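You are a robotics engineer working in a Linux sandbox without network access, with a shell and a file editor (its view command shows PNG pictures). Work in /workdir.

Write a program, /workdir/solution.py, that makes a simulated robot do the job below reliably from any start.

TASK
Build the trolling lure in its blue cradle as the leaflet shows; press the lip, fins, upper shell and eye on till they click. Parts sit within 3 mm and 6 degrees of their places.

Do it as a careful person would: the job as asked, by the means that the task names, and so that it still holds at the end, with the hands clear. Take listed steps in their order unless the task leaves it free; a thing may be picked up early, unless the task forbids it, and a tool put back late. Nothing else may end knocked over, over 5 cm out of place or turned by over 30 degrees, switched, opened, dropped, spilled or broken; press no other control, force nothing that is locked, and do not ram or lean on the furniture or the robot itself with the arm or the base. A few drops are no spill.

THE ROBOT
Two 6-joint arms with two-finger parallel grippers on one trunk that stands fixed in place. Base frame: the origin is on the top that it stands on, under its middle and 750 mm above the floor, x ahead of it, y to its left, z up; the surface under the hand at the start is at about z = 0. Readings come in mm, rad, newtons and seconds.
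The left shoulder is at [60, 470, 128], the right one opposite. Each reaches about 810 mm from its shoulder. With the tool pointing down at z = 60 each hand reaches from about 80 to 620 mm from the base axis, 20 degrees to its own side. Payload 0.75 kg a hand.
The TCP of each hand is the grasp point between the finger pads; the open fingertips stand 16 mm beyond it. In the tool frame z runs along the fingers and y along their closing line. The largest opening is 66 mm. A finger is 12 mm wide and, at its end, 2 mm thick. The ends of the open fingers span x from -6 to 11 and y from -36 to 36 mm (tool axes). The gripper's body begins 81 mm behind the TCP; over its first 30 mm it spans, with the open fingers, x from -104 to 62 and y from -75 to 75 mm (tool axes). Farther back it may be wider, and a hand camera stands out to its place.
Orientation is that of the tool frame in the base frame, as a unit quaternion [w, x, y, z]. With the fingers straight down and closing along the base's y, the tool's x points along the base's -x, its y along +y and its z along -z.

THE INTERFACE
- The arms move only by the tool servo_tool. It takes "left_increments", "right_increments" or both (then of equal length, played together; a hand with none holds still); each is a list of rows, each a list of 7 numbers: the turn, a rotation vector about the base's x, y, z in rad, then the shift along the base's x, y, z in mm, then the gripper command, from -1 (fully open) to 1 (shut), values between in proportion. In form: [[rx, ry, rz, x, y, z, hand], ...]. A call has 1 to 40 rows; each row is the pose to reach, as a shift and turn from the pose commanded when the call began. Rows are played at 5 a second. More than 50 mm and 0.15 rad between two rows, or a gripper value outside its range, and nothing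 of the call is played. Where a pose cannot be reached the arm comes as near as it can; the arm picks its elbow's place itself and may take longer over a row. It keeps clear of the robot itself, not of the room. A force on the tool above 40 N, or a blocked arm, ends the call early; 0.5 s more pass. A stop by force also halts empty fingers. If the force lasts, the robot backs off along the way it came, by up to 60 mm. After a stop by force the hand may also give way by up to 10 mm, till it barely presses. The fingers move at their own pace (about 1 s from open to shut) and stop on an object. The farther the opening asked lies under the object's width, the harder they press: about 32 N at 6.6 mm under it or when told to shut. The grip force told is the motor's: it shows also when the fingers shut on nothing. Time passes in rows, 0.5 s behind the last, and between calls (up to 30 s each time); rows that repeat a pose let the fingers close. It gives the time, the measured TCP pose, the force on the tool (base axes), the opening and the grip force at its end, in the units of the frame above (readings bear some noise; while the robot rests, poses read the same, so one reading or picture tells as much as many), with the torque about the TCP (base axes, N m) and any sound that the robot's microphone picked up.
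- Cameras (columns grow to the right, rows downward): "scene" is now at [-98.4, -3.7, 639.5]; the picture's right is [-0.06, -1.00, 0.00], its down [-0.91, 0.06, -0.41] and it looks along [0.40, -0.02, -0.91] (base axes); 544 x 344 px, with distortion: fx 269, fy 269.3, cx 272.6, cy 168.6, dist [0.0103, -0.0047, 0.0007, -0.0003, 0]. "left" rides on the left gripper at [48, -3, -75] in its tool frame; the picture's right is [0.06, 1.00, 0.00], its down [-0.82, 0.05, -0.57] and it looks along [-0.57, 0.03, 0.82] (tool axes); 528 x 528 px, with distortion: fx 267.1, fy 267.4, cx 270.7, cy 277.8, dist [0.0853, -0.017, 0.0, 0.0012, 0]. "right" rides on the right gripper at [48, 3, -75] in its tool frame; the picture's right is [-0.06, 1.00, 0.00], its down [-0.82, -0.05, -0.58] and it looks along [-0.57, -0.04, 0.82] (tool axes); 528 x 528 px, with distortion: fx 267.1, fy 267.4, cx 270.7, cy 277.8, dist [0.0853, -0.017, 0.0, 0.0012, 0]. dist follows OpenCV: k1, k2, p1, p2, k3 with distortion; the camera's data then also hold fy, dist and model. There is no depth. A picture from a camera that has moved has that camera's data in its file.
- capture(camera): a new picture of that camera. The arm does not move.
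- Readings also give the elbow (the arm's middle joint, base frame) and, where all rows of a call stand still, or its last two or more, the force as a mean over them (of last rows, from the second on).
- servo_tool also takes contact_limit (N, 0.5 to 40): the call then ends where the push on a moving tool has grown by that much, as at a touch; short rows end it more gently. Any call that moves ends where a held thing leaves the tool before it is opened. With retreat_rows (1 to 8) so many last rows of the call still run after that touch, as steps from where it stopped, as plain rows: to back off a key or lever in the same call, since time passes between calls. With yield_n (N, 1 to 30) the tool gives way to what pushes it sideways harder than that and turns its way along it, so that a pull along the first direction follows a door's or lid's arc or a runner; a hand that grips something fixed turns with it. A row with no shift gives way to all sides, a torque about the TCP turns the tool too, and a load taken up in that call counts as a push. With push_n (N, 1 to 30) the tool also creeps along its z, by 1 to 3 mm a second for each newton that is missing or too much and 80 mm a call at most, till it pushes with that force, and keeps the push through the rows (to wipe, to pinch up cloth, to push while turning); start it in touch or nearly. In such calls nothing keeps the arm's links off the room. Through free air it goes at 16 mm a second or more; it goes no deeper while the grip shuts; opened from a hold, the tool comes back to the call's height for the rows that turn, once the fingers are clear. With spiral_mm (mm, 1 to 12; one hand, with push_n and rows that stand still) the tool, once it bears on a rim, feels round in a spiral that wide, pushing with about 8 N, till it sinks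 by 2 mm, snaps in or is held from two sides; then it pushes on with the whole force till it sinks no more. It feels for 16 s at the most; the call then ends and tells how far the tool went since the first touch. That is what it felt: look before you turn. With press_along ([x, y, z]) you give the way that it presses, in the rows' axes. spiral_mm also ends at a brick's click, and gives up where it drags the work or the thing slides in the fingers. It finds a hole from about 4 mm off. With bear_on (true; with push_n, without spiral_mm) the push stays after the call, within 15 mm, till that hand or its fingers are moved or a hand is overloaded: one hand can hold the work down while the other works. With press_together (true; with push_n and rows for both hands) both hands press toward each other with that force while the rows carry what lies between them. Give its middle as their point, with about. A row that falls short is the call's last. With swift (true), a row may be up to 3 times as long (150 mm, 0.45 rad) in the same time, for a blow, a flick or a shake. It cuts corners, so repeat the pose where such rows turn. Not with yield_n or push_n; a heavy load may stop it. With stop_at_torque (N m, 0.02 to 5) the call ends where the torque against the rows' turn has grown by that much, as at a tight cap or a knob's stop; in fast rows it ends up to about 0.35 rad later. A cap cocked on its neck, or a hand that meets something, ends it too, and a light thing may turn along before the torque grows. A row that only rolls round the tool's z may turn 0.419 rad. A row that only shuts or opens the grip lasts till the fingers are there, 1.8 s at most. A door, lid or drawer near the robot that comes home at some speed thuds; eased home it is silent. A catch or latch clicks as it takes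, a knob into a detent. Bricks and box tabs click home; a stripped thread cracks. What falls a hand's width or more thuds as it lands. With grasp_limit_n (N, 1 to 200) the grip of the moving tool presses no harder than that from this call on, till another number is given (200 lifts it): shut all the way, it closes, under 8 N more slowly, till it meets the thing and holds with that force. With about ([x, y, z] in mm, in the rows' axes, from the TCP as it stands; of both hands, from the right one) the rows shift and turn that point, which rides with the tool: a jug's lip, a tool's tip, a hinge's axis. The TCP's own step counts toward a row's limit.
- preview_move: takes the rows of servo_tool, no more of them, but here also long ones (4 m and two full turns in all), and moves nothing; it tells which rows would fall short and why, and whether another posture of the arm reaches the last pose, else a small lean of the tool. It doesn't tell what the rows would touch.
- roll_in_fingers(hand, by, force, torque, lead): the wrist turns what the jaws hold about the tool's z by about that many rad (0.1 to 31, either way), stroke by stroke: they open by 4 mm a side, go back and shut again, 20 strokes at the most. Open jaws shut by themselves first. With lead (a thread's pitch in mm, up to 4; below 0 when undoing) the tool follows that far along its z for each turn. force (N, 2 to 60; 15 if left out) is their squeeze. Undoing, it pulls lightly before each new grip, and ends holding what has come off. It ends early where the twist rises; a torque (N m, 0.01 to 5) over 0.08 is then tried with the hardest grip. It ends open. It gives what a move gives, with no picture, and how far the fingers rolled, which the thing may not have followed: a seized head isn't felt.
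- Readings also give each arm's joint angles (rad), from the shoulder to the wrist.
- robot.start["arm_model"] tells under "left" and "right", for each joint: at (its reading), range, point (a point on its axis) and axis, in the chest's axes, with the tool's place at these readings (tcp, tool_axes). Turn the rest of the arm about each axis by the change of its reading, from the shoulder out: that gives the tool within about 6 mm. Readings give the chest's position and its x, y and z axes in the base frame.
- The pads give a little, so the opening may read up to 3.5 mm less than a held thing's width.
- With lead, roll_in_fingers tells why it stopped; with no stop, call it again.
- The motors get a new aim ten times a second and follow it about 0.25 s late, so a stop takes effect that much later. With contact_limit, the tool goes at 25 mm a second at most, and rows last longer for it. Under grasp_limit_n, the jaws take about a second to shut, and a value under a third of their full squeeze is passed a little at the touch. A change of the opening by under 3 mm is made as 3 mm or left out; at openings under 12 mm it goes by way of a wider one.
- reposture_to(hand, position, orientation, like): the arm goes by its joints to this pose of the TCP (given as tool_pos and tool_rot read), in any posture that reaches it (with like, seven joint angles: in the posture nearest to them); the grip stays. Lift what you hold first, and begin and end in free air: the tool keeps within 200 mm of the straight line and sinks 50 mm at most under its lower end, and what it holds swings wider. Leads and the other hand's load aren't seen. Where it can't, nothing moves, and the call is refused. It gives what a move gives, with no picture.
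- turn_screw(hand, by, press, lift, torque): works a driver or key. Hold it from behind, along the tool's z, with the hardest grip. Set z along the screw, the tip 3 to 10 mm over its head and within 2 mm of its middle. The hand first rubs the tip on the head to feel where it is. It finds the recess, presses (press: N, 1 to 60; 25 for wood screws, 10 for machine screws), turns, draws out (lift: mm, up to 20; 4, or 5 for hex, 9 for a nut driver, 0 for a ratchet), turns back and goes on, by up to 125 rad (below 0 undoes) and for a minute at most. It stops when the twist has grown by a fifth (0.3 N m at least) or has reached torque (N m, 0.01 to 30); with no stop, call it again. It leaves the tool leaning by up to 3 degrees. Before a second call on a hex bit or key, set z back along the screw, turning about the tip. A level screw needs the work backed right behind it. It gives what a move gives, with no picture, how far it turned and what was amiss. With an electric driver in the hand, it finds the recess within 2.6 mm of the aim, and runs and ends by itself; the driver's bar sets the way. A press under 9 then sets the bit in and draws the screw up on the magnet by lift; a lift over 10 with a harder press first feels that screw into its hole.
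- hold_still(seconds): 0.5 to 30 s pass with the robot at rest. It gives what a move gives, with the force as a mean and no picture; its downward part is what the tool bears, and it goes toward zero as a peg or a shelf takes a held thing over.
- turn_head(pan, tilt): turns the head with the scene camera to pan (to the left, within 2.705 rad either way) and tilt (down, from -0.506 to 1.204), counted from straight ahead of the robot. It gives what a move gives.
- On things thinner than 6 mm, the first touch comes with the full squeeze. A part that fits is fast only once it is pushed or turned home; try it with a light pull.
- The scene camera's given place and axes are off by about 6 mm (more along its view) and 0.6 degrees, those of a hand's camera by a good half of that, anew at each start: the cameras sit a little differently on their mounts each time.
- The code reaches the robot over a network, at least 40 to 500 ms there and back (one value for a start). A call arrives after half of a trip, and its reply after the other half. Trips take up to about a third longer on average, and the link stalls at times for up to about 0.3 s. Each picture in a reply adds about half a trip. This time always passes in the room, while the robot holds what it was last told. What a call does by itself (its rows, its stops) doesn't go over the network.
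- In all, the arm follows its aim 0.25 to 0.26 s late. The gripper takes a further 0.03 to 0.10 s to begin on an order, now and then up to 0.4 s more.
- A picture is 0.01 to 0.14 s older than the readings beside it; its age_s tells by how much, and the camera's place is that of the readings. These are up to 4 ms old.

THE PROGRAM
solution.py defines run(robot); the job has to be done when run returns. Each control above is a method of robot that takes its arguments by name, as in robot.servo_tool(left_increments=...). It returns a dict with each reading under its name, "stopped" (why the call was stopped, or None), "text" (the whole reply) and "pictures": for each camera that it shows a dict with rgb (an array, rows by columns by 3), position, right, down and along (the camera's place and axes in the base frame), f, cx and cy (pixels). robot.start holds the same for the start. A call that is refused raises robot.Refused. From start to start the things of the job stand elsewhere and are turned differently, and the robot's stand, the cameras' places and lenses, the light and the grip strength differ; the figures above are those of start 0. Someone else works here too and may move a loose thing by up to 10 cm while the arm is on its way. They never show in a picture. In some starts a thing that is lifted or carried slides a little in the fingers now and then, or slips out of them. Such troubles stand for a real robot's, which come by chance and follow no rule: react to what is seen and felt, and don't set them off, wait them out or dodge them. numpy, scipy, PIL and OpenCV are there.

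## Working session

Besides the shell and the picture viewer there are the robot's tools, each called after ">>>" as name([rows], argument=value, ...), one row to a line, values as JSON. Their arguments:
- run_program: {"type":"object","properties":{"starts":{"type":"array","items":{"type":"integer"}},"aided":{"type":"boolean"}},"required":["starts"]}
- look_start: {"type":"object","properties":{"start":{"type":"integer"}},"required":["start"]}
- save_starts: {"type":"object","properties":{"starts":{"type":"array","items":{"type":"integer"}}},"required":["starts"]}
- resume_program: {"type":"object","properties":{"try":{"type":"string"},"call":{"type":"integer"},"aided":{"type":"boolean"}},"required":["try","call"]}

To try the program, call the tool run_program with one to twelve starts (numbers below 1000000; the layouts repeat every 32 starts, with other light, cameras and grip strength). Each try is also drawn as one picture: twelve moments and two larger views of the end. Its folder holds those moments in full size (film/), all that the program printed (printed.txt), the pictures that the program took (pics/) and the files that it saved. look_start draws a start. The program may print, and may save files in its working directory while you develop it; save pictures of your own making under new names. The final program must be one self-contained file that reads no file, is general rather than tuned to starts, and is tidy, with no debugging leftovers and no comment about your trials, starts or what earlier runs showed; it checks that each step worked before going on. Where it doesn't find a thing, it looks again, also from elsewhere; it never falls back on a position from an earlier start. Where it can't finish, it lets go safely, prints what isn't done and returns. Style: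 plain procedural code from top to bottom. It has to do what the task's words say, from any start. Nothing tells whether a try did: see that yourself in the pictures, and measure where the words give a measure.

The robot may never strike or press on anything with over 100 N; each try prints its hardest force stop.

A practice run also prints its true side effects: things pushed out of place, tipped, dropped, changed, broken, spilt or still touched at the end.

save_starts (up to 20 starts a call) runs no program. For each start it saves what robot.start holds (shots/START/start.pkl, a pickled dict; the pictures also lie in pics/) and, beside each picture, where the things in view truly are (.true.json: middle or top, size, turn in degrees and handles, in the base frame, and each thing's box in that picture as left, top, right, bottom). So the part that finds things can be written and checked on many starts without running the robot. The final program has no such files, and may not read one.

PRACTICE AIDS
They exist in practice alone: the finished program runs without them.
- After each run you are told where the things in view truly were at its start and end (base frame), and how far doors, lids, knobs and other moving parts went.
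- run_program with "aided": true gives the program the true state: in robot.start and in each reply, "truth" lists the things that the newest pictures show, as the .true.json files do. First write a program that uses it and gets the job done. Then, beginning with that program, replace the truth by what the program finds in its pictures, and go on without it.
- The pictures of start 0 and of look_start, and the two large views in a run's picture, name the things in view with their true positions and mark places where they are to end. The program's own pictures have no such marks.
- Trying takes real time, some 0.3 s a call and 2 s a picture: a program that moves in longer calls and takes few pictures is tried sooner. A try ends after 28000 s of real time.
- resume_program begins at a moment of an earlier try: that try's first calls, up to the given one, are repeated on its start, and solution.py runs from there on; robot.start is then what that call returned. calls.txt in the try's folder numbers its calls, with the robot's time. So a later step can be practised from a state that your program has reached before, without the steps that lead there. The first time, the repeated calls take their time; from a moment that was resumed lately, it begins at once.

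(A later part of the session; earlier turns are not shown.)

```bash
cd /workdir; ls; wc -l src/*.py
```

```text
EL.pkl
EL2.pkl
EL3.pkl
V.pkl
__pycache__
an1.py
an2.py
an3.py
an4.py
an5.py
an6.py
an7.py
ba.py
ba2.py
ba3.py
ba4.py
build.py
dev.py
dome.pkl
e1.py
e2.py
e3.py
e70.py
e71.py
e72.py
e73.py
e74.py
e75.py
e76.py
e77.py
e80.py
e81.py
e82.py
e83.py
e84.py
e85.py
ed.py
exp.py
exp2.py
exp_res.py
fixmark.py
geo.py
grid.pkl
harness.py
hv.py
lib.py
mont.py
mosaic.py
old
p1.py
pics
plot.py
res.py
runs
shots
sm.py
solution.py
src
start0
t1.py
t10.py
t11.py
t12.py
t13.py
t14.py
t15.py
t16.py
t17.py
t18.py
t19.py
t2.py
t20.py
t21.py
t22.py
t23.py
t24.py
t25.py
t26.py
t27.py
t28.py
t29.py
t3.py
t30.py
t31.py
t32.py
t33.py
t34.py
t35.py
t36.py
t37.py
t38.py
t39.py
t4.py
t40.py
t41.py
t42.py
t5.py
t6.py
t60.py
t61.py
t62.py
t63.py
t64.py
t65.py
t66.py
t67.py
t68.py
t69.py
t7.py
t70.py
t71.py
t72.py
t73.py
t74.py
t75.py
t76.py
t77.py
t78.py
t8.py
t80.py
t81.py
t82.py
t83.py
t84.py
t85.py
t86.py
t87.py
t88.py
t89.py
t9.py
t90.py
ta.py
tex.pkl
v
vw.py
    90 src/a_frames.py
   281 src/b_arm.py
   281 src/c_sight.py
   187 src/d_parts.py
   254 src/e_room.py
   380 src/f_finding.py
   191 src/g_grasps.py
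   399 src/h_handling.py
   214 src/i_job.py
  2277 total
```

```bash
cd /workdir; cat src/a_frames.py src/b_arm.py src/e_room.py
```

```text
"""Builds the trolling lure in its cradle.

Lengths are in mm, angles in rad. Poses are 4 x 4 matrices in the mat's frame (origin under the
mat's middle, x away from the robot, y toward the cradle's nose, z up from the table) unless they
are called readings, which are in the robot's base frame.
"""
import cv2
import numpy as np
from scipy.spatial import ConvexHull, cKDTree
from scipy.spatial.transform import Rotation

HANDS = ('left', 'right')
OTHER = {'left': 'right', 'right': 'left'}
SIDES = {'left': 1, 'right': -1}
UP = np.array([0.0, 0.0, 1.0])
DOWN = np.diag([-1.0, 1.0, -1.0])


# ---------------------------------------------------------------- frames

def unit(v):
    v = np.asarray(v, float)
    return v / (np.linalg.norm(v, axis=-1, keepdims=True) + 1e-12)


def spin(axis, angle):
    """Rotation matrices about x, y or z (axis 0, 1 or 2)."""
    i, j = (axis + 1) % 3, (axis + 2) % 3
    R = np.zeros(np.shape(angle) + (3, 3))
    R[..., axis, axis] = 1
    R[..., i, i] = R[..., j, j] = np.cos(angle)
    R[..., j, i] = np.sin(angle)
    R[..., i, j] = -np.sin(angle)
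    return R


def turn(vector):
    vector = np.asarray(vector, float)
    return Rotation.from_rotvec(vector.reshape(-1, 3)).as_matrix().reshape(vector.shape + (3,))


def turn_vector(R):
    return Rotation.from_matrix(R.reshape(-1, 3, 3)).as_rotvec().reshape(R.shape[:-1])


def pose(place=(0, 0, 0), R=np.eye(3)):
    place = np.asarray(place, float)
    T = np.zeros(np.broadcast_shapes(place.shape[:-1], R.shape[:-2]) + (4, 4))
    T[..., :3, :3], T[..., :3, 3], T[..., 3, 3] = R, place, 1
    return T


def inverse(T):
    return np.linalg.inv(T)


def nudged(T, step):
    """T turned by step[:3] and shifted by step[3:], both in its own axes."""
    return T @ pose(step[..., 3:], turn(step[..., :3]))


def gap(A, B):
    """The step that nudges A to B."""
    D = inverse(A) @ B
    return np.concatenate([turn_vector(D[..., :3, :3]), D[..., :3, 3]], -1)


def shifted(T, by):
    return pose(by) @ T


def carry(T, points):
    return points @ np.swapaxes(T[..., :3, :3], -1, -2) + T[..., None, :3, 3]


def displaced(T, step):
    """T turned about its own origin by step[:3] and shifted by step[3:], both in the outer axes."""
    return pose(T[..., :3, 3] + step[..., 3:], turn(step[..., :3]) @ T[..., :3, :3])


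def displacement(A, B):
    return np.concatenate([turn_vector(B[..., :3, :3] @ inverse(A[..., :3, :3])), B[..., :3, 3] - A[..., :3, 3]], -1)


def is_near(A, B, distance, angle):
    return (np.linalg.norm(gap(A, B).reshape(2, 3), axis=1) < [angle, distance]).all()


def box(*ranges):
    return np.stack(np.meshgrid(*ranges), -1).reshape(-1, 3).astype(float)


# ---------------------------------------------------------------- the arms

JOINT_LOW = np.array([-2.9, -1.2, 0.3, -1.5, 0.4, -2.9])
JOINT_HIGH = np.array([2.9, 1.35, 2.7, 1.5, 2.12, 2.9])
FRICTION_BAND = np.array([2.8, 18.0, 8.5, 1.5, 4.0, 1.5]) / 1000
# The tool's own frame has the axes of the reading and its origin between the fingers' ends.
FINGER_ENDS = np.array([4.2, 0.0, 16.0])
# How far off each may be: joint zeros, sag, the base on the mat, the camera on its mount, the fingers.
CALIBRATION_SPREAD = np.array([.03] * 6 + [.015] * 3 + [.005, .005, .02, 10, 10, 2] + [.006] * 3 + [3] * 3
                              + [.7, 2, .7])
STIFFNESS = np.array([145.0, 245.0, 340.0, 55.0, 100.0, 40.0]) * 1000      # N mm per rad
SIDE_FRICTION = 6.0      # N that the joints' friction may feign sideways
POSE_NOISE = np.array([.0012] * 3 + [.2] * 3)
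ARMS = {}


def read_pose(reply, hand):
    w, x, y, z = reply[hand + '_tool_rot']
    return pose(reply[hand + '_tool_pos'], Rotation.from_quat([x, y, z, w]).as_matrix())


def forward(hand, q):
    """The reading that belongs to these joint angles."""
    upper, fore, tool = ARMS[hand]['links']
    A = spin(2, q[..., 0]) @ spin(1, q[..., 1])
    B = A @ spin(1, q[..., 2])
    R = B @ spin(2, q[..., 3]) @ spin(1, q[..., 4]) @ spin(2, q[..., 5])
    return pose(ARMS[hand]['shoulder'] + upper * A[..., 2] + fore * B[..., 2] + tool * R[..., 2], R)


def backward(hand, reading):
    """The joint angles of a reading; out of reach, the elbow comes out straight."""
    upper, fore, tool = ARMS[hand]['links']
    wrist = reading[..., :3, 3] - tool * reading[..., :3, 2] - ARMS[hand]['shoulder']
    waist = np.arctan2(wrist[..., 1], wrist[..., 0])
    bend = np.arccos(np.clip(((wrist ** 2).sum(-1) - upper ** 2 - fore ** 2) / (2 * upper * fore), -1, 1))
    lean = (np.arctan2(np.hypot(wrist[..., 0], wrist[..., 1]), wrist[..., 2])
            - np.arctan2(fore * np.sin(bend), upper + fore * np.cos(bend)))
    W = spin(1, -lean - bend) @ spin(2, -waist) @ reading[..., :3, :3]
    return np.stack([waist, lean, bend, np.arctan2(W[..., 1, 2], W[..., 0, 2]),
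                     np.arccos(np.clip(W[..., 2, 2], -1, 1)), np.arctan2(W[..., 2, 1], -W[..., 2, 0])], -1)


def joint_errors(q, calibration):
    errors = calibration[..., :6] + 0 * q
    upper, fore = np.sin(q[..., 1]), np.sin(q[..., 1] + q[..., 2])
    errors[..., 1] += calibration[..., 6] * upper + calibration[..., 7] * fore
    errors[..., 2] += calibration[..., 8] * fore
    return errors


def base_pose(hand, calibration):
    """Takes the base frame to the mat's frame, with corrections about the hand's shoulder."""
    pivot = pose(ARMS[hand]['shoulder'])
    return ARMS[hand]['base'] @ nudged(pivot, calibration[..., 9:15]) @ inverse(pivot)


def true_pose(hand, q, calibration):
    return (base_pose(hand, calibration) @ forward(hand, q + joint_errors(q, calibration))
            @ pose(FINGER_ENDS + calibration[..., 21:]))


def lens_pose(hand, q, calibration):
    return true_pose(hand, q, calibration) @ nudged(ARMS[hand]['mount'], calibration[..., 15:21])


def tool(hand):
    """Where the hand truly is."""
    return true_pose(hand, ARMS[hand]['q'], ARMS[hand]['calibration'])


def shoulder(hand):
    return (base_pose(hand, ARMS[hand]['calibration']) @ pose(ARMS[hand]['shoulder']))[:3, 3]


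def nearer_hand(place):
    return min(HANDS, key=lambda hand: np.linalg.norm(shoulder(hand) - place))


def joints_for(hand, T):
    calibration = ARMS[hand]['calibration']
    q = backward(hand, inverse(base_pose(hand, calibration)) @ T @ pose(-FINGER_ENDS - calibration[21:]))
    return q - joint_errors(q, calibration)


def joint_room(hand, T):
    """How far the joints stay from their limits at T; below zero it is out of reach."""
    q = joints_for(hand, T)
    return np.minimum(q - JOINT_LOW, JOINT_HIGH - q).min(-1)


def slopes(function, x, size):
    """The value of a function of many rows at x, and its derivatives along the last axis."""
    values = function(x + np.vstack([0 * size, np.diag(size)]))
    return values[0], np.moveaxis(values[1:] - values[0], 0, -1) / size


def calibrate(hand):
    """Fits the arm's errors to all that its camera has told about its own place."""
    arm = ARMS[hand]
    q, seen, certainty = (np.array(column) for column in zip(*arm['sightings']))
    x = arm['calibration']
    for attempt in range(3):
        miss, J = slopes(lambda c: gap(seen, lens_pose(hand, q, c[:, None])), x, CALIBRATION_SPREAD / 100)
        surprise = np.einsum('ni,nij,nj->n', miss, certainty, miss)
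        W = certainty / (1 + surprise / 12)[:, None, None] if attempt else certainty
        H = np.einsum('nia,nij,njb->ab', J, W, J, optimize=True) + np.diag(CALIBRATION_SPREAD ** -2)
        g = np.einsum('nia,nij,nj->a', J, W, miss, optimize=True) + x / CALIBRATION_SPREAD ** 2
        H[15:21, 15:21] += arm['mount certainty']
        g[15:21] += arm['mount certainty'] @ x[15:21] - arm['mount pull']
        x = x - np.linalg.solve(H, g)
    arm['calibration'], arm['doubt'] = x, np.linalg.inv(H)


def meet_arms(robot):
    for hand in HANDS:
        model = robot.start['arm_model'][hand]
        points = np.array([model['point'][k] for k in (1, 3, 5)] + [model['tcp']])
        reading = read_pose(robot.start, hand)
        ARMS[hand] = {
            'shoulder': points[0] + robot.start['chest position'],
            'links': np.linalg.norm(np.diff(points, axis=0), axis=1),
            'mount': inverse(reading @ pose(FINGER_ENDS)) @ picture_pose(robot.start['pictures'][hand]),
            'base': pose(), 'calibration': np.zeros(24), 'doubt': np.diag(CALIBRATION_SPREAD ** 2),
            'mount pull': np.zeros(6), 'mount certainty': np.zeros((6, 6)), 'sightings': [], 'refused': [],
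            'slack': np.zeros(6), 'force': np.zeros(3), 'grip': -1.0, 'width': robot.start[hand + '_gripper_width']}
        ARMS[hand]['q'] = backward(hand, reading)


# ---------------------------------------------------------------- moving
#
# Each joint rests somewhere inside a band of friction about its command. 'slack' follows how far
# the command is ahead of the joint, so that a move can take up that play.

def note_reply(reply, hand=None, commanded=0.0):
    for side in HANDS:
        arm = ARMS[side]
        q = backward(side, read_pose(reply, side))
        arm['slack'] = arm['slack'] + (commanded if side == hand else 0) - (q - arm['q'])
        arm['q'], arm['width'] = q, reply[side + '_gripper_width']
        arm['force'] = arm['base'][:3, :3] @ reply[side + '_ft_force']
        if not touches(side):
            arm['slack'] = np.clip(arm['slack'], -FRICTION_BAND, FRICTION_BAND)
    for part in PARTS:
        if part['hand']:
            part['pose'] = tool(part['hand']) @ part['in hand']
    heard = reply.get('heard') or ''
    WORLD['clicks'] += heard.count('snap') + heard.count('click') - heard.count('pop')
    return reply


def touches(hand):
    """Whether the hand bears down harder than the joints' friction can feign."""
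    return ARMS[hand]['force'][2] > 5


def play(robot, hand, path, hold=1, **options):
    """Commands a path of readings, which begins at the present command."""
    arm = ARMS[hand]
    aim = arm['q'] + arm['slack']
    start = forward(hand, aim)
    path = np.concatenate([path] + [path[-1:]] * hold)
    rows = np.c_[turn_vector(path[:, :3, :3] @ start[:3, :3].T).round(5),
                 (path[:, :3, 3] - start[:3, 3]).round(3), np.full(len(path), arm['grip'])]
    try:
        reply = robot.servo_tool(**{hand + '_increments': rows.tolist()}, **options)
    except robot.Refused as refusal:
        trace('REFUSED', refusal)
        return {'stopped': str(refusal)}
    note_reply(reply, hand, backward(hand, path[-1]) - aim)
    if 'out of reach' in reply['text']:
        arm['refused'] += [backward(hand, path[-1])] * ('other arm' not in reply['text'])
        reply = dict(reply, stopped='out of reach')
    if reply['stopped']:
        arm['slack'] = np.zeros(6)
    return reply


def slide(robot, hand, by, pace=4.0, hold=1, **options):
    """Shifts the command along a line, without turning it."""
    arm = ARMS[hand]
    by = np.asarray(by, float) @ base_pose(hand, arm['calibration'])[:3, :3]
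    count = int(np.clip(np.ceil(np.linalg.norm(by) / pace), 1, 40 - hold))
    path = shifted(forward(hand, arm['q'] + arm['slack']), np.outer(np.arange(1, count + 1) / count, by))
    return play(robot, hand, path, hold, **options)


def move(robot, hand, T, pace=30.0):
    """Goes to T along a straight line, with the wrist turning the way its joints allow."""
    arm = ARMS[hand]
    goal = joints_for(hand, T)
    while True:
        aim = arm['q'] + arm['slack']
        ahead = np.clip(arm['slack'] + 3 * (goal - arm['q']), -FRICTION_BAND, FRICTION_BAND)
        ends = forward(hand, np.array([aim, goal + ahead]))
        line = ends[1, :3, 3] - ends[0, :3, 3]
        swing = turn_vector(forward(hand, np.linspace(aim, goal, 21)[1:])[:, :3, :3]
                            @ inverse(forward(hand, np.linspace(aim, goal, 21)[:-1])[:, :3, :3]))
        count = int(max(np.linalg.norm(line) / pace, 20 * np.linalg.norm(swing, axis=1).max() / 0.11)) + 2
        share = np.arange(1, count + 1) / count
        share = (share - 0.25 * np.sin(2 * np.pi * share) / (2 * np.pi))[:38, None]
        path = forward(hand, aim + share * (goal + ahead - aim))
        path[:, :3, 3] = ends[0, :3, 3] + share * line
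        reply = play(robot, hand, path, 2)
        if reply['stopped'] or count <= 38:
            return reply


def tool_slopes(hand):
    """How the tool turns and shifts with each joint."""
    arm, T = ARMS[hand], tool(hand)
    return slopes(lambda q: displacement(T, true_pose(hand, q, arm['calibration'])), arm['q'], np.full(6, 1e-4))[1]


def shift_command(hand, wanted):
    """The shift of the command that takes up the joints' play and then moves the tool as wanted."""
    J = tool_slopes(hand)
    to_joints, by = np.linalg.inv(J)[:, 3:], np.array(wanted, float)
    for _ in range(60):
        ahead = ARMS[hand]['slack'] + to_joints @ by
        by += 0.4 * (wanted - J[3:] @ (ahead - np.clip(ahead, -FRICTION_BAND, FRICTION_BAND)))
    return by


def step_to(robot, hand, place, point=(0, 0, 0)):
    """One careful step that brings a point of the tool's frame to a place nearby."""
    return slide(robot, hand, shift_command(hand, place - (tool(hand) @ pose(point))[:3, 3]), hold=2)


def settle(robot, hand, T, point=(0, 0, 0), within=0.3, angle=0.02):
    """Brings the tool from nearby to T, most exactly at one point of it; tells whether it got there."""
    for _ in range(3):
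        if np.linalg.norm(gap(tool(hand), T)[:3]) > angle and move(robot, hand, T, 8.0)['stopped']:
            return False
    place = (T @ pose(point))[:3, 3]
    for _ in range(8):
        miss = place - (tool(hand) @ pose(point))[:3, 3]
        if np.hypot(miss[0], miss[1]) < within and abs(miss[2]) < 2 * within:
            return True
        if ARMS[hand]['force'][2] > 8 and miss[2] < 0 or step_to(robot, hand, place, point)['stopped']:
            break
    return False


def bear(robot, hand, force):
    """Shifts the command by what the joints must give for the tool to press with this force."""
    arm = ARMS[hand]
    lacking = force + arm['force']
    lacking[:2] *= max(1 - SIDE_FRICTION / (np.linalg.norm(lacking[:2]) + 1e-6), 0)
    give = 0.85 * lacking @ tool_slopes(hand)[3:] / STIFFNESS
    return play(robot, hand, forward(hand, arm['q'] + arm['slack'] + np.outer((0.35, 0.7, 1), give)), 3)


def sink(robot, hand, bottom, force=7):
    """Goes straight down to a height, unless the tool comes to bear on something with this force."""
    for _ in range(10):
        left = tool(hand)[2, 3] - bottom
        if left < 0.6 or ARMS[hand]['force'][2] > force:
            break
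        slide(robot, hand, shift_command(hand, -np.clip(left, 1.2, 2.5) * UP), hold=2)


def feel(robot, hand):
    """Feels round for a hole with what the hand holds."""
    arm = ARMS[hand]
    note_reply(robot.servo_tool(**{hand + '_increments': [[0, 0, 0, 0, 0, 0, arm['grip']]] * 3},
                                push_n=5, spiral_mm=3, press_along=[0, 0, -1]))
    arm['slack'] = -arm['force'] @ tool_slopes(hand)[3:] / STIFFNESS
    bear(robot, hand, -3 * UP)


def aim_grip(hand, width):
    """Sets the opening that the hand's next move takes on."""
    ARMS[hand]['grip'] = float(np.clip(1 - width / 33, -1, 1))


def open_to(robot, hand, width):
    aim_grip(hand, width)
    slide(robot, hand, (0, 0, 0), hold=2)


# ---------------------------------------------------------------- keeping clear

MAP_CORNER, MAP_SIZE = np.array([-450, -700]), (950, 1400)
RIBS = [(-72, y, 2 * out + 7, 8, 40) for y, out in ((78, 26.1), (24, 30), (-36, 25.7), (-88, 17.3))]
STANDS = [(100, 197, 64, 8, 27), (100, 68, 56, 8, 27), (100, -70, 68, 8, 20), (100, -190, 68, 8, 20)]
LEAFLET_HALF, TABLE_END = 210, 382
ELBOW_ROOM = 28      # what one arm keeps from the other
BODY = np.vstack([box(np.linspace(-35, 30, 4), np.linspace(-75, 75, 7), (-97, -130)),
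                  box(np.linspace(-108, -50, 4), (-30, 0, 30), (-97, -135)), box(-72, (-52, 52), -97),
                  box((40, 62), (-25, 0, 25), (-82, -120)), box((-50, 50), (-50, 50), -200)])
WORLD = {'clicks': 0, 'lure home': False, 'failed grasps': [], 'doubted': []}
PARTS = []


def surface_points(piece, spacing=1.0):
    """Points spread over a convex piece."""
    points = []
    for corners in piece[ConvexHull(piece).simplices]:
        steps = np.linspace(0, 1, int(np.ptp(corners, axis=0).max() / spacing) + 2)
        a, b = (grid.ravel() for grid in np.meshgrid(steps, steps))
        points.append(np.c_[a, b, 1 - a - b][a + b < 1.001] @ corners)
    points = np.vstack(points)
    return points[np.unique((points / spacing).round(), axis=0, return_index=True)[1]]


CLOUDS = {kind: np.vstack([surface_points(piece, 0.8) for piece in shape[0]]) for kind, shape in SHAPES.items()}
FINGER_CLOUD, BODY_CLOUD = (np.vstack([surface_points(block, 10) for block in blocks])
                            for blocks in (FINGER_BLOCKS, BODY_BLOCKS))


def cells(points):
    index = np.clip((points[..., :2] - MAP_CORNER).round().astype(int), 0, np.array(MAP_SIZE) - 1)
    return index[..., 0], index[..., 1]


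def map_room(leaflet=None):
    """The heights of all that is fixed: the kit, the leaflet, the wall, the feet of the arms and of the camera's post."""
    x, y = np.meshgrid(*[np.arange(n) + c for n, c in zip(MAP_SIZE, MAP_CORNER)], indexing='ij')
    ground = np.zeros(MAP_SIZE, np.float32)
    for a, b, length, width, top in [(0, 0, *2 * MAT_HALF, MAT_TOP), PLATE] + HOLDERS + STANDS + RIBS + POSTS:
        ground[(abs(x - a) <= length / 2) & (abs(y - b) <= width / 2)] = top
    table = np.dstack([x, y, 0 * x])
    leaflet, half = (pose((164, 0, 0)), 310) if leaflet is None else (leaflet, LEAFLET_HALF + 8)
    x, y, _ = np.moveaxis(carry(inverse(leaflet), table), -1, 0)
    walls = np.maximum(np.clip(1.9 * (x + 4), 0, 270) * (abs(y) < half), 600 * (table[..., 0] > TABLE_END))
    drift = np.mean([carry(inverse(arm['base']), shoulder(hand)[None]) - arm['shoulder'] for hand, arm in ARMS.items()], axis=0)
    x, y, _ = np.moveaxis(carry(inverse(ARMS['left']['base']), table) - drift, -1, 0)
    post = np.clip(2.5 * (40 - x), 0, 600) * (abs(y) < 36)
    walls = np.max([walls, post, 12 * (np.hypot(x + 6, y) < 54), 600 * (np.hypot(x, y) < 24)], axis=0)
    for hand in HANDS:
        away = np.linalg.norm((table - shoulder(hand))[..., :2], axis=-1)
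        walls = np.maximum(walls, np.select([away < 80, away < 110], [200, 25]))
    WORLD['ground'], WORLD['walls'] = ground, walls.astype(np.float32)


def height_map(without=()):
    heights = np.maximum(WORLD['ground'], WORLD['walls'])
    for part in PARTS:
        if part['pose'] is not None and not any(part is other for other in without):
            points = carry(part['pose'], CLOUDS[part['kind']])
            np.maximum.at(heights, cells(points), points[:, 2])
    return heights


def widened(heights, by):
    return cv2.dilate(heights, cv2.getStructuringElement(cv2.MORPH_ELLIPSE, (2 * by + 1, 2 * by + 1)))


def finger_points(width, backs=(0, 2, 4, 7, 10, 14, 19, 25, 32, 41, 53, 75)):
    return np.vstack([box(np.linspace(-5.2 - .35 * back, 5.4 + .2 * back, 5),
                          np.outer((-1, 1), width / 2 + np.array([.1 * back, .5 + .28 * back, 1 + .45 * back])), -back)
                      for back in backs])


def clearance(heights, T, points):
    """How high the lowest of the points that ride with T stays over the map."""
    points = carry(T, points)
    return (points[..., 2] - heights[cells(points)]).min(-1)


def held_parts():
    return [part for part in PARTS if part['hand']]


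def hand_points(hand):
    """The hand with what it holds."""
    points = [BODY, finger_points(ARMS[hand]['width'], (0, 10, 25, 50))]
    return np.vstack(points + [carry(part['in hand'], CLOUDS[part['kind']][::40]) for part in PARTS if part['hand'] == hand])


def hand_cloud(width):
    return np.vstack([(FINGER_CLOUD + [0, width / 2, 0]) * [1, side, 1] for side in (1, -1)] + [BODY_CLOUD])


def arm_cloud(hand, T):
    """Points all over the hand and along the forearm, with the tool at T."""
    q = joints_for(hand, T)
    arm = ARMS[hand]
    elbow = arm['shoulder'] + arm['links'][0] * (spin(2, q[0]) @ spin(1, q[1]))[:, 2]
    forearm = np.linspace(carry(arm['base'], elbow[None])[0], T[:3, 3] - 180 * T[:3, 2], 16)
    return np.vstack([carry(T, hand_cloud(arm['width'])), (forearm[:, None] + box(*[(-25, 25)] * 3)).reshape(-1, 3)])


def distance_to(cloud, points):
    return cKDTree(cloud).query(points, distance_upper_bound=100)[0]


def follow(robot, hand, goal, pace=40.0):
    """Goes to these joint angles evenly."""
    arm = ARMS[hand]
    while True:
        aim = arm['q'] + arm['slack']
        end = goal + np.clip(arm['slack'] + 3 * (goal - arm['q']), -FRICTION_BAND, FRICTION_BAND)
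        path = forward(hand, np.linspace(aim, end, 21))
        steps = np.abs(displacement(path[:-1], path[1:])).reshape(-1, 2, 3)
        count = int(25 * (np.linalg.norm(steps, axis=2) / [0.14, pace]).max()) + 2
        share = np.arange(1, count + 1) / count
        share = (share - 0.25 * np.sin(2 * np.pi * share) / (2 * np.pi))[:38, None]
        reply = play(robot, hand, forward(hand, aim + share * (end - aim)), 2)
        if reply['stopped'] or count <= 38:
            return reply


def raised(hand, T, by):
    return np.clip(joints_for(hand, shifted(T, by * UP)), JOINT_LOW, JOINT_HIGH)


def route(hand, T, start=None):
    """Joint angles by which the hand gets to T over all that stands between, and the room that the other arm leaves."""
    heights, points = widened(height_map(held_parts()), 12), hand_points(hand)
    start = tool(hand) if start is None else start
    for level in np.arange(0, 240, 15):
        ups = [max(level - end[2, 3], 0) for end in (start, T)]
        ends = [raised(hand, end, up) for end, up in zip((start, T), ups)]
        way = true_pose(hand, np.linspace(*ends, 60), ARMS[hand]['calibration'])
        off_ends = np.minimum(*[np.linalg.norm(displacement(way, way[k]) * ([100] * 3 + [1] * 3), axis=1) for k in (0, -1)])
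        if (clearance(heights, way, points) > np.minimum(8 + off_ends / 3, 22)).all():
            break
    other = arm_cloud(OTHER[hand], tool(OTHER[hand]))
    room = distance_to(other, np.vstack([arm_cloud(hand, on) for on in [*way[2::4], T]])).min()
    return ends[:1] * int(ups[0] > 0) + ends[1:] + [raised(hand, T, 0)] * int(ups[1] > 0), room


def travel(robot, hand, T, ask_way=True):
    """Takes the hand to T, and the other one out of its way if asked; tells whether nothing stopped it."""
    if joint_room(hand, T) < -0.05:
        trace('unreachable', hand, T)
        return False
    stops, room = route(hand, T)
    crossing = SIDES[hand] * (T[1, 3] - tool(OTHER[hand])[1, 3]) < 0
    if ask_way and (crossing or room < ELBOW_ROOM) and not park(robot, OTHER[hand]):
        if not park_both(robot):
            return False
        stops = route(hand, T)[0]
    return not any(follow(robot, hand, q)['stopped'] for q in stops)


def tool_turns(leans):
    """Directions of the tool: straight down and leaning by these degrees to all sides, at all turns about itself."""
    angles = np.radians(np.arange(0, 360, 15))
    leaning = np.vstack([turn(np.radians(lean) * np.c_[np.cos(angles), np.sin(angles), 0 * angles][::2 if lean else 24])
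                         for lean in leans])
    return (leaning[:, None] @ spin(2, angles) @ DOWN).reshape(-1, 3, 3)


def shunned(hand, T):
    """A price for poses in which the hand comes near its own shoulder, or which are like one that it was refused."""
    q, near = joints_for(hand, T), np.linalg.norm(T[..., :3, 3] - 110 * T[..., :3, 2] - shoulder(hand), axis=-1)
    price = 0.3 * np.maximum(200 - near, 0)
    for refused in ARMS[hand]['refused']:
        price = np.maximum(price, 12 - np.linalg.norm((q - refused) * [60, 60, 60, 25, 25, 15], axis=-1))
    return price


def effort(hand, T):
    """How unwelcome a pose is to the arm: out of reach, near its limits or leaning."""
    room, stretch = joint_room(hand, T), np.maximum(1.1 - joints_for(hand, T)[..., 2], 0)
    price = 3 * np.maximum(0.15 - room, 0) / 0.15 + 2 * stretch + 5 * (1 + T[..., 2, 2]) + shunned(hand, T)
    return np.where(room > 0, price, np.inf)


def way_to(hand, T):
    return np.abs(joints_for(hand, T) - ARMS[hand]['q']) @ [1, 1, 1, .5, .5, .25]


VIEW_TURNS = tool_turns((0, 15, 30, 45))


def viewpoint(hand, place, distance, along=-UP):
    """A pose from which the hand's camera sees a place clear of its fingers, as nearly along a direction as it can."""
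    ray = unit([-0.17, 0, 1])
    T = pose(place, VIEW_TURNS) @ pose(-distance * ray - ARMS[hand]['mount'][:3, 3])
    cost = effort(hand, T) + way_to(hand, T) + 3 * np.linalg.norm(VIEW_TURNS @ ray - unit(along), axis=1)
    cost[clearance(widened(height_map(held_parts()), 12), T, hand_points(hand)) < 15] = np.inf
    return T[cost.argmin()] if np.isfinite(cost.min()) else None


WATCH_RAYS = unit([(-0.08, 0, 1), (-0.08, 0.4, 1), (-0.08, -0.4, 1), (-0.45, 0, 1), (-0.85, 0, 1)])


def watch(robot, hand, place, facing=(0, 0, 0)):
    """Brings a hand to where its camera sees, from the side, what the other one does at a place."""
    other, mount = tool(OTHER[hand]), ARMS[hand]['mount']
    ARMS[hand]['grip'] = -1.0
    cloud, heights = arm_cloud(OTHER[hand], other), widened(height_map(held_parts()), 12)
    T = np.vstack([[tool(hand)]] + [pose(place, VIEW_TURNS) @ pose(-distance * ray - mount[:3, 3])
                                    for distance in (150, 175, 205, 240, 280) for ray in WATCH_RAYS])
    sight = place - (T @ mount)[:, :3, 3]
    distance, toward = np.linalg.norm(sight, axis=1), unit(sight)
    crossing = toward @ unit(place - (other @ ARMS[OTHER[hand]]['mount'])[:3, 3])
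    cost = (distance / 45 + 4 * crossing ** 2 + 5 * np.abs(toward[:, 2] + 0.62) - 3 * np.abs(toward @ facing)
            + 0.4 * way_to(hand, T) + 15 * np.maximum(0.25 - joint_room(hand, T), 0) + shunned(hand, T))
    cost[joint_room(hand, T) < 0.08] = np.inf
    cost[0] += -0.8 if ARMS[hand]['width'] > 60 and (WATCH_RAYS @ (toward[0] @ T[0, :3, :3])).max() > 0.985 else np.inf
    points = np.vstack([BODY, finger_points(66, (0, 25, 50))])
    order = cost.argsort()[:min(np.isfinite(cost).sum(), 4000)]
    order = order[clearance(heights, T[order], points) > 14]
    order = order[(distance_to(cloud, carry(T[order], points)).min(1) > 42) | (order == 0)]
    line = place - toward[order, None] * np.arange(25, 150, 8)[:, None]
    cost = (cost[order] + 0.4 * np.maximum(14 - distance_to(cloud, line).min(1), 0)
            + 9 * (line[..., 2] < heights[cells(line)]).any(1))
    for best in order[cost.argsort()][:240:4]:
        if best == 0 or route(hand, T[best])[1] > ELBOW_ROOM:
            trace('watch', hand, int(best), int(distance[best]), toward[best], crossing[best])
            return best == 0 or travel(robot, hand, T[best], False)
    trace('watch none')
    return False


ESCAPES = np.array(sorted(box((0, -60, 60), (0, -60, 60), (0, 50, 130)), key=np.linalg.norm))


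def park(robot, hand, least=ELBOW_ROOM):
    """Takes a hand to its own side, with a step round the other one if need be; tells whether it is there."""
    T = ARMS[hand]['base'] @ pose((270, SIDES[hand] * 370, 175), spin(2, -SIDES[hand] * 0.45) @ DOWN)
    if np.linalg.norm(tool(hand)[:3, 3] - T[:3, 3]) < 30:
        return True
    if route(hand, T)[1] > least:
        return travel(robot, hand, T, False)
    heights = widened(height_map(held_parts()), 12)
    for aside in shifted(tool(hand), ESCAPES[1:]):
        if (joint_room(hand, aside) > 0 and clearance(heights, aside, hand_points(hand)) > 15
                and route(hand, aside)[1] > least and route(hand, T, aside)[1] > least):
            trace('escape', hand, aside[:3, 3] - tool(hand)[:3, 3])
            return travel(robot, hand, aside, False) and travel(robot, hand, T, False)
    return False


def park_both(robot):
    """One arm may have to go first to free the other, or pass closer to it than is welcome."""
    trace('park both')
    return any(all([park(robot, hand, least) for hand in HANDS]) for least in (ELBOW_ROOM, ELBOW_ROOM, 18, 10, 10, 4, -1))
```

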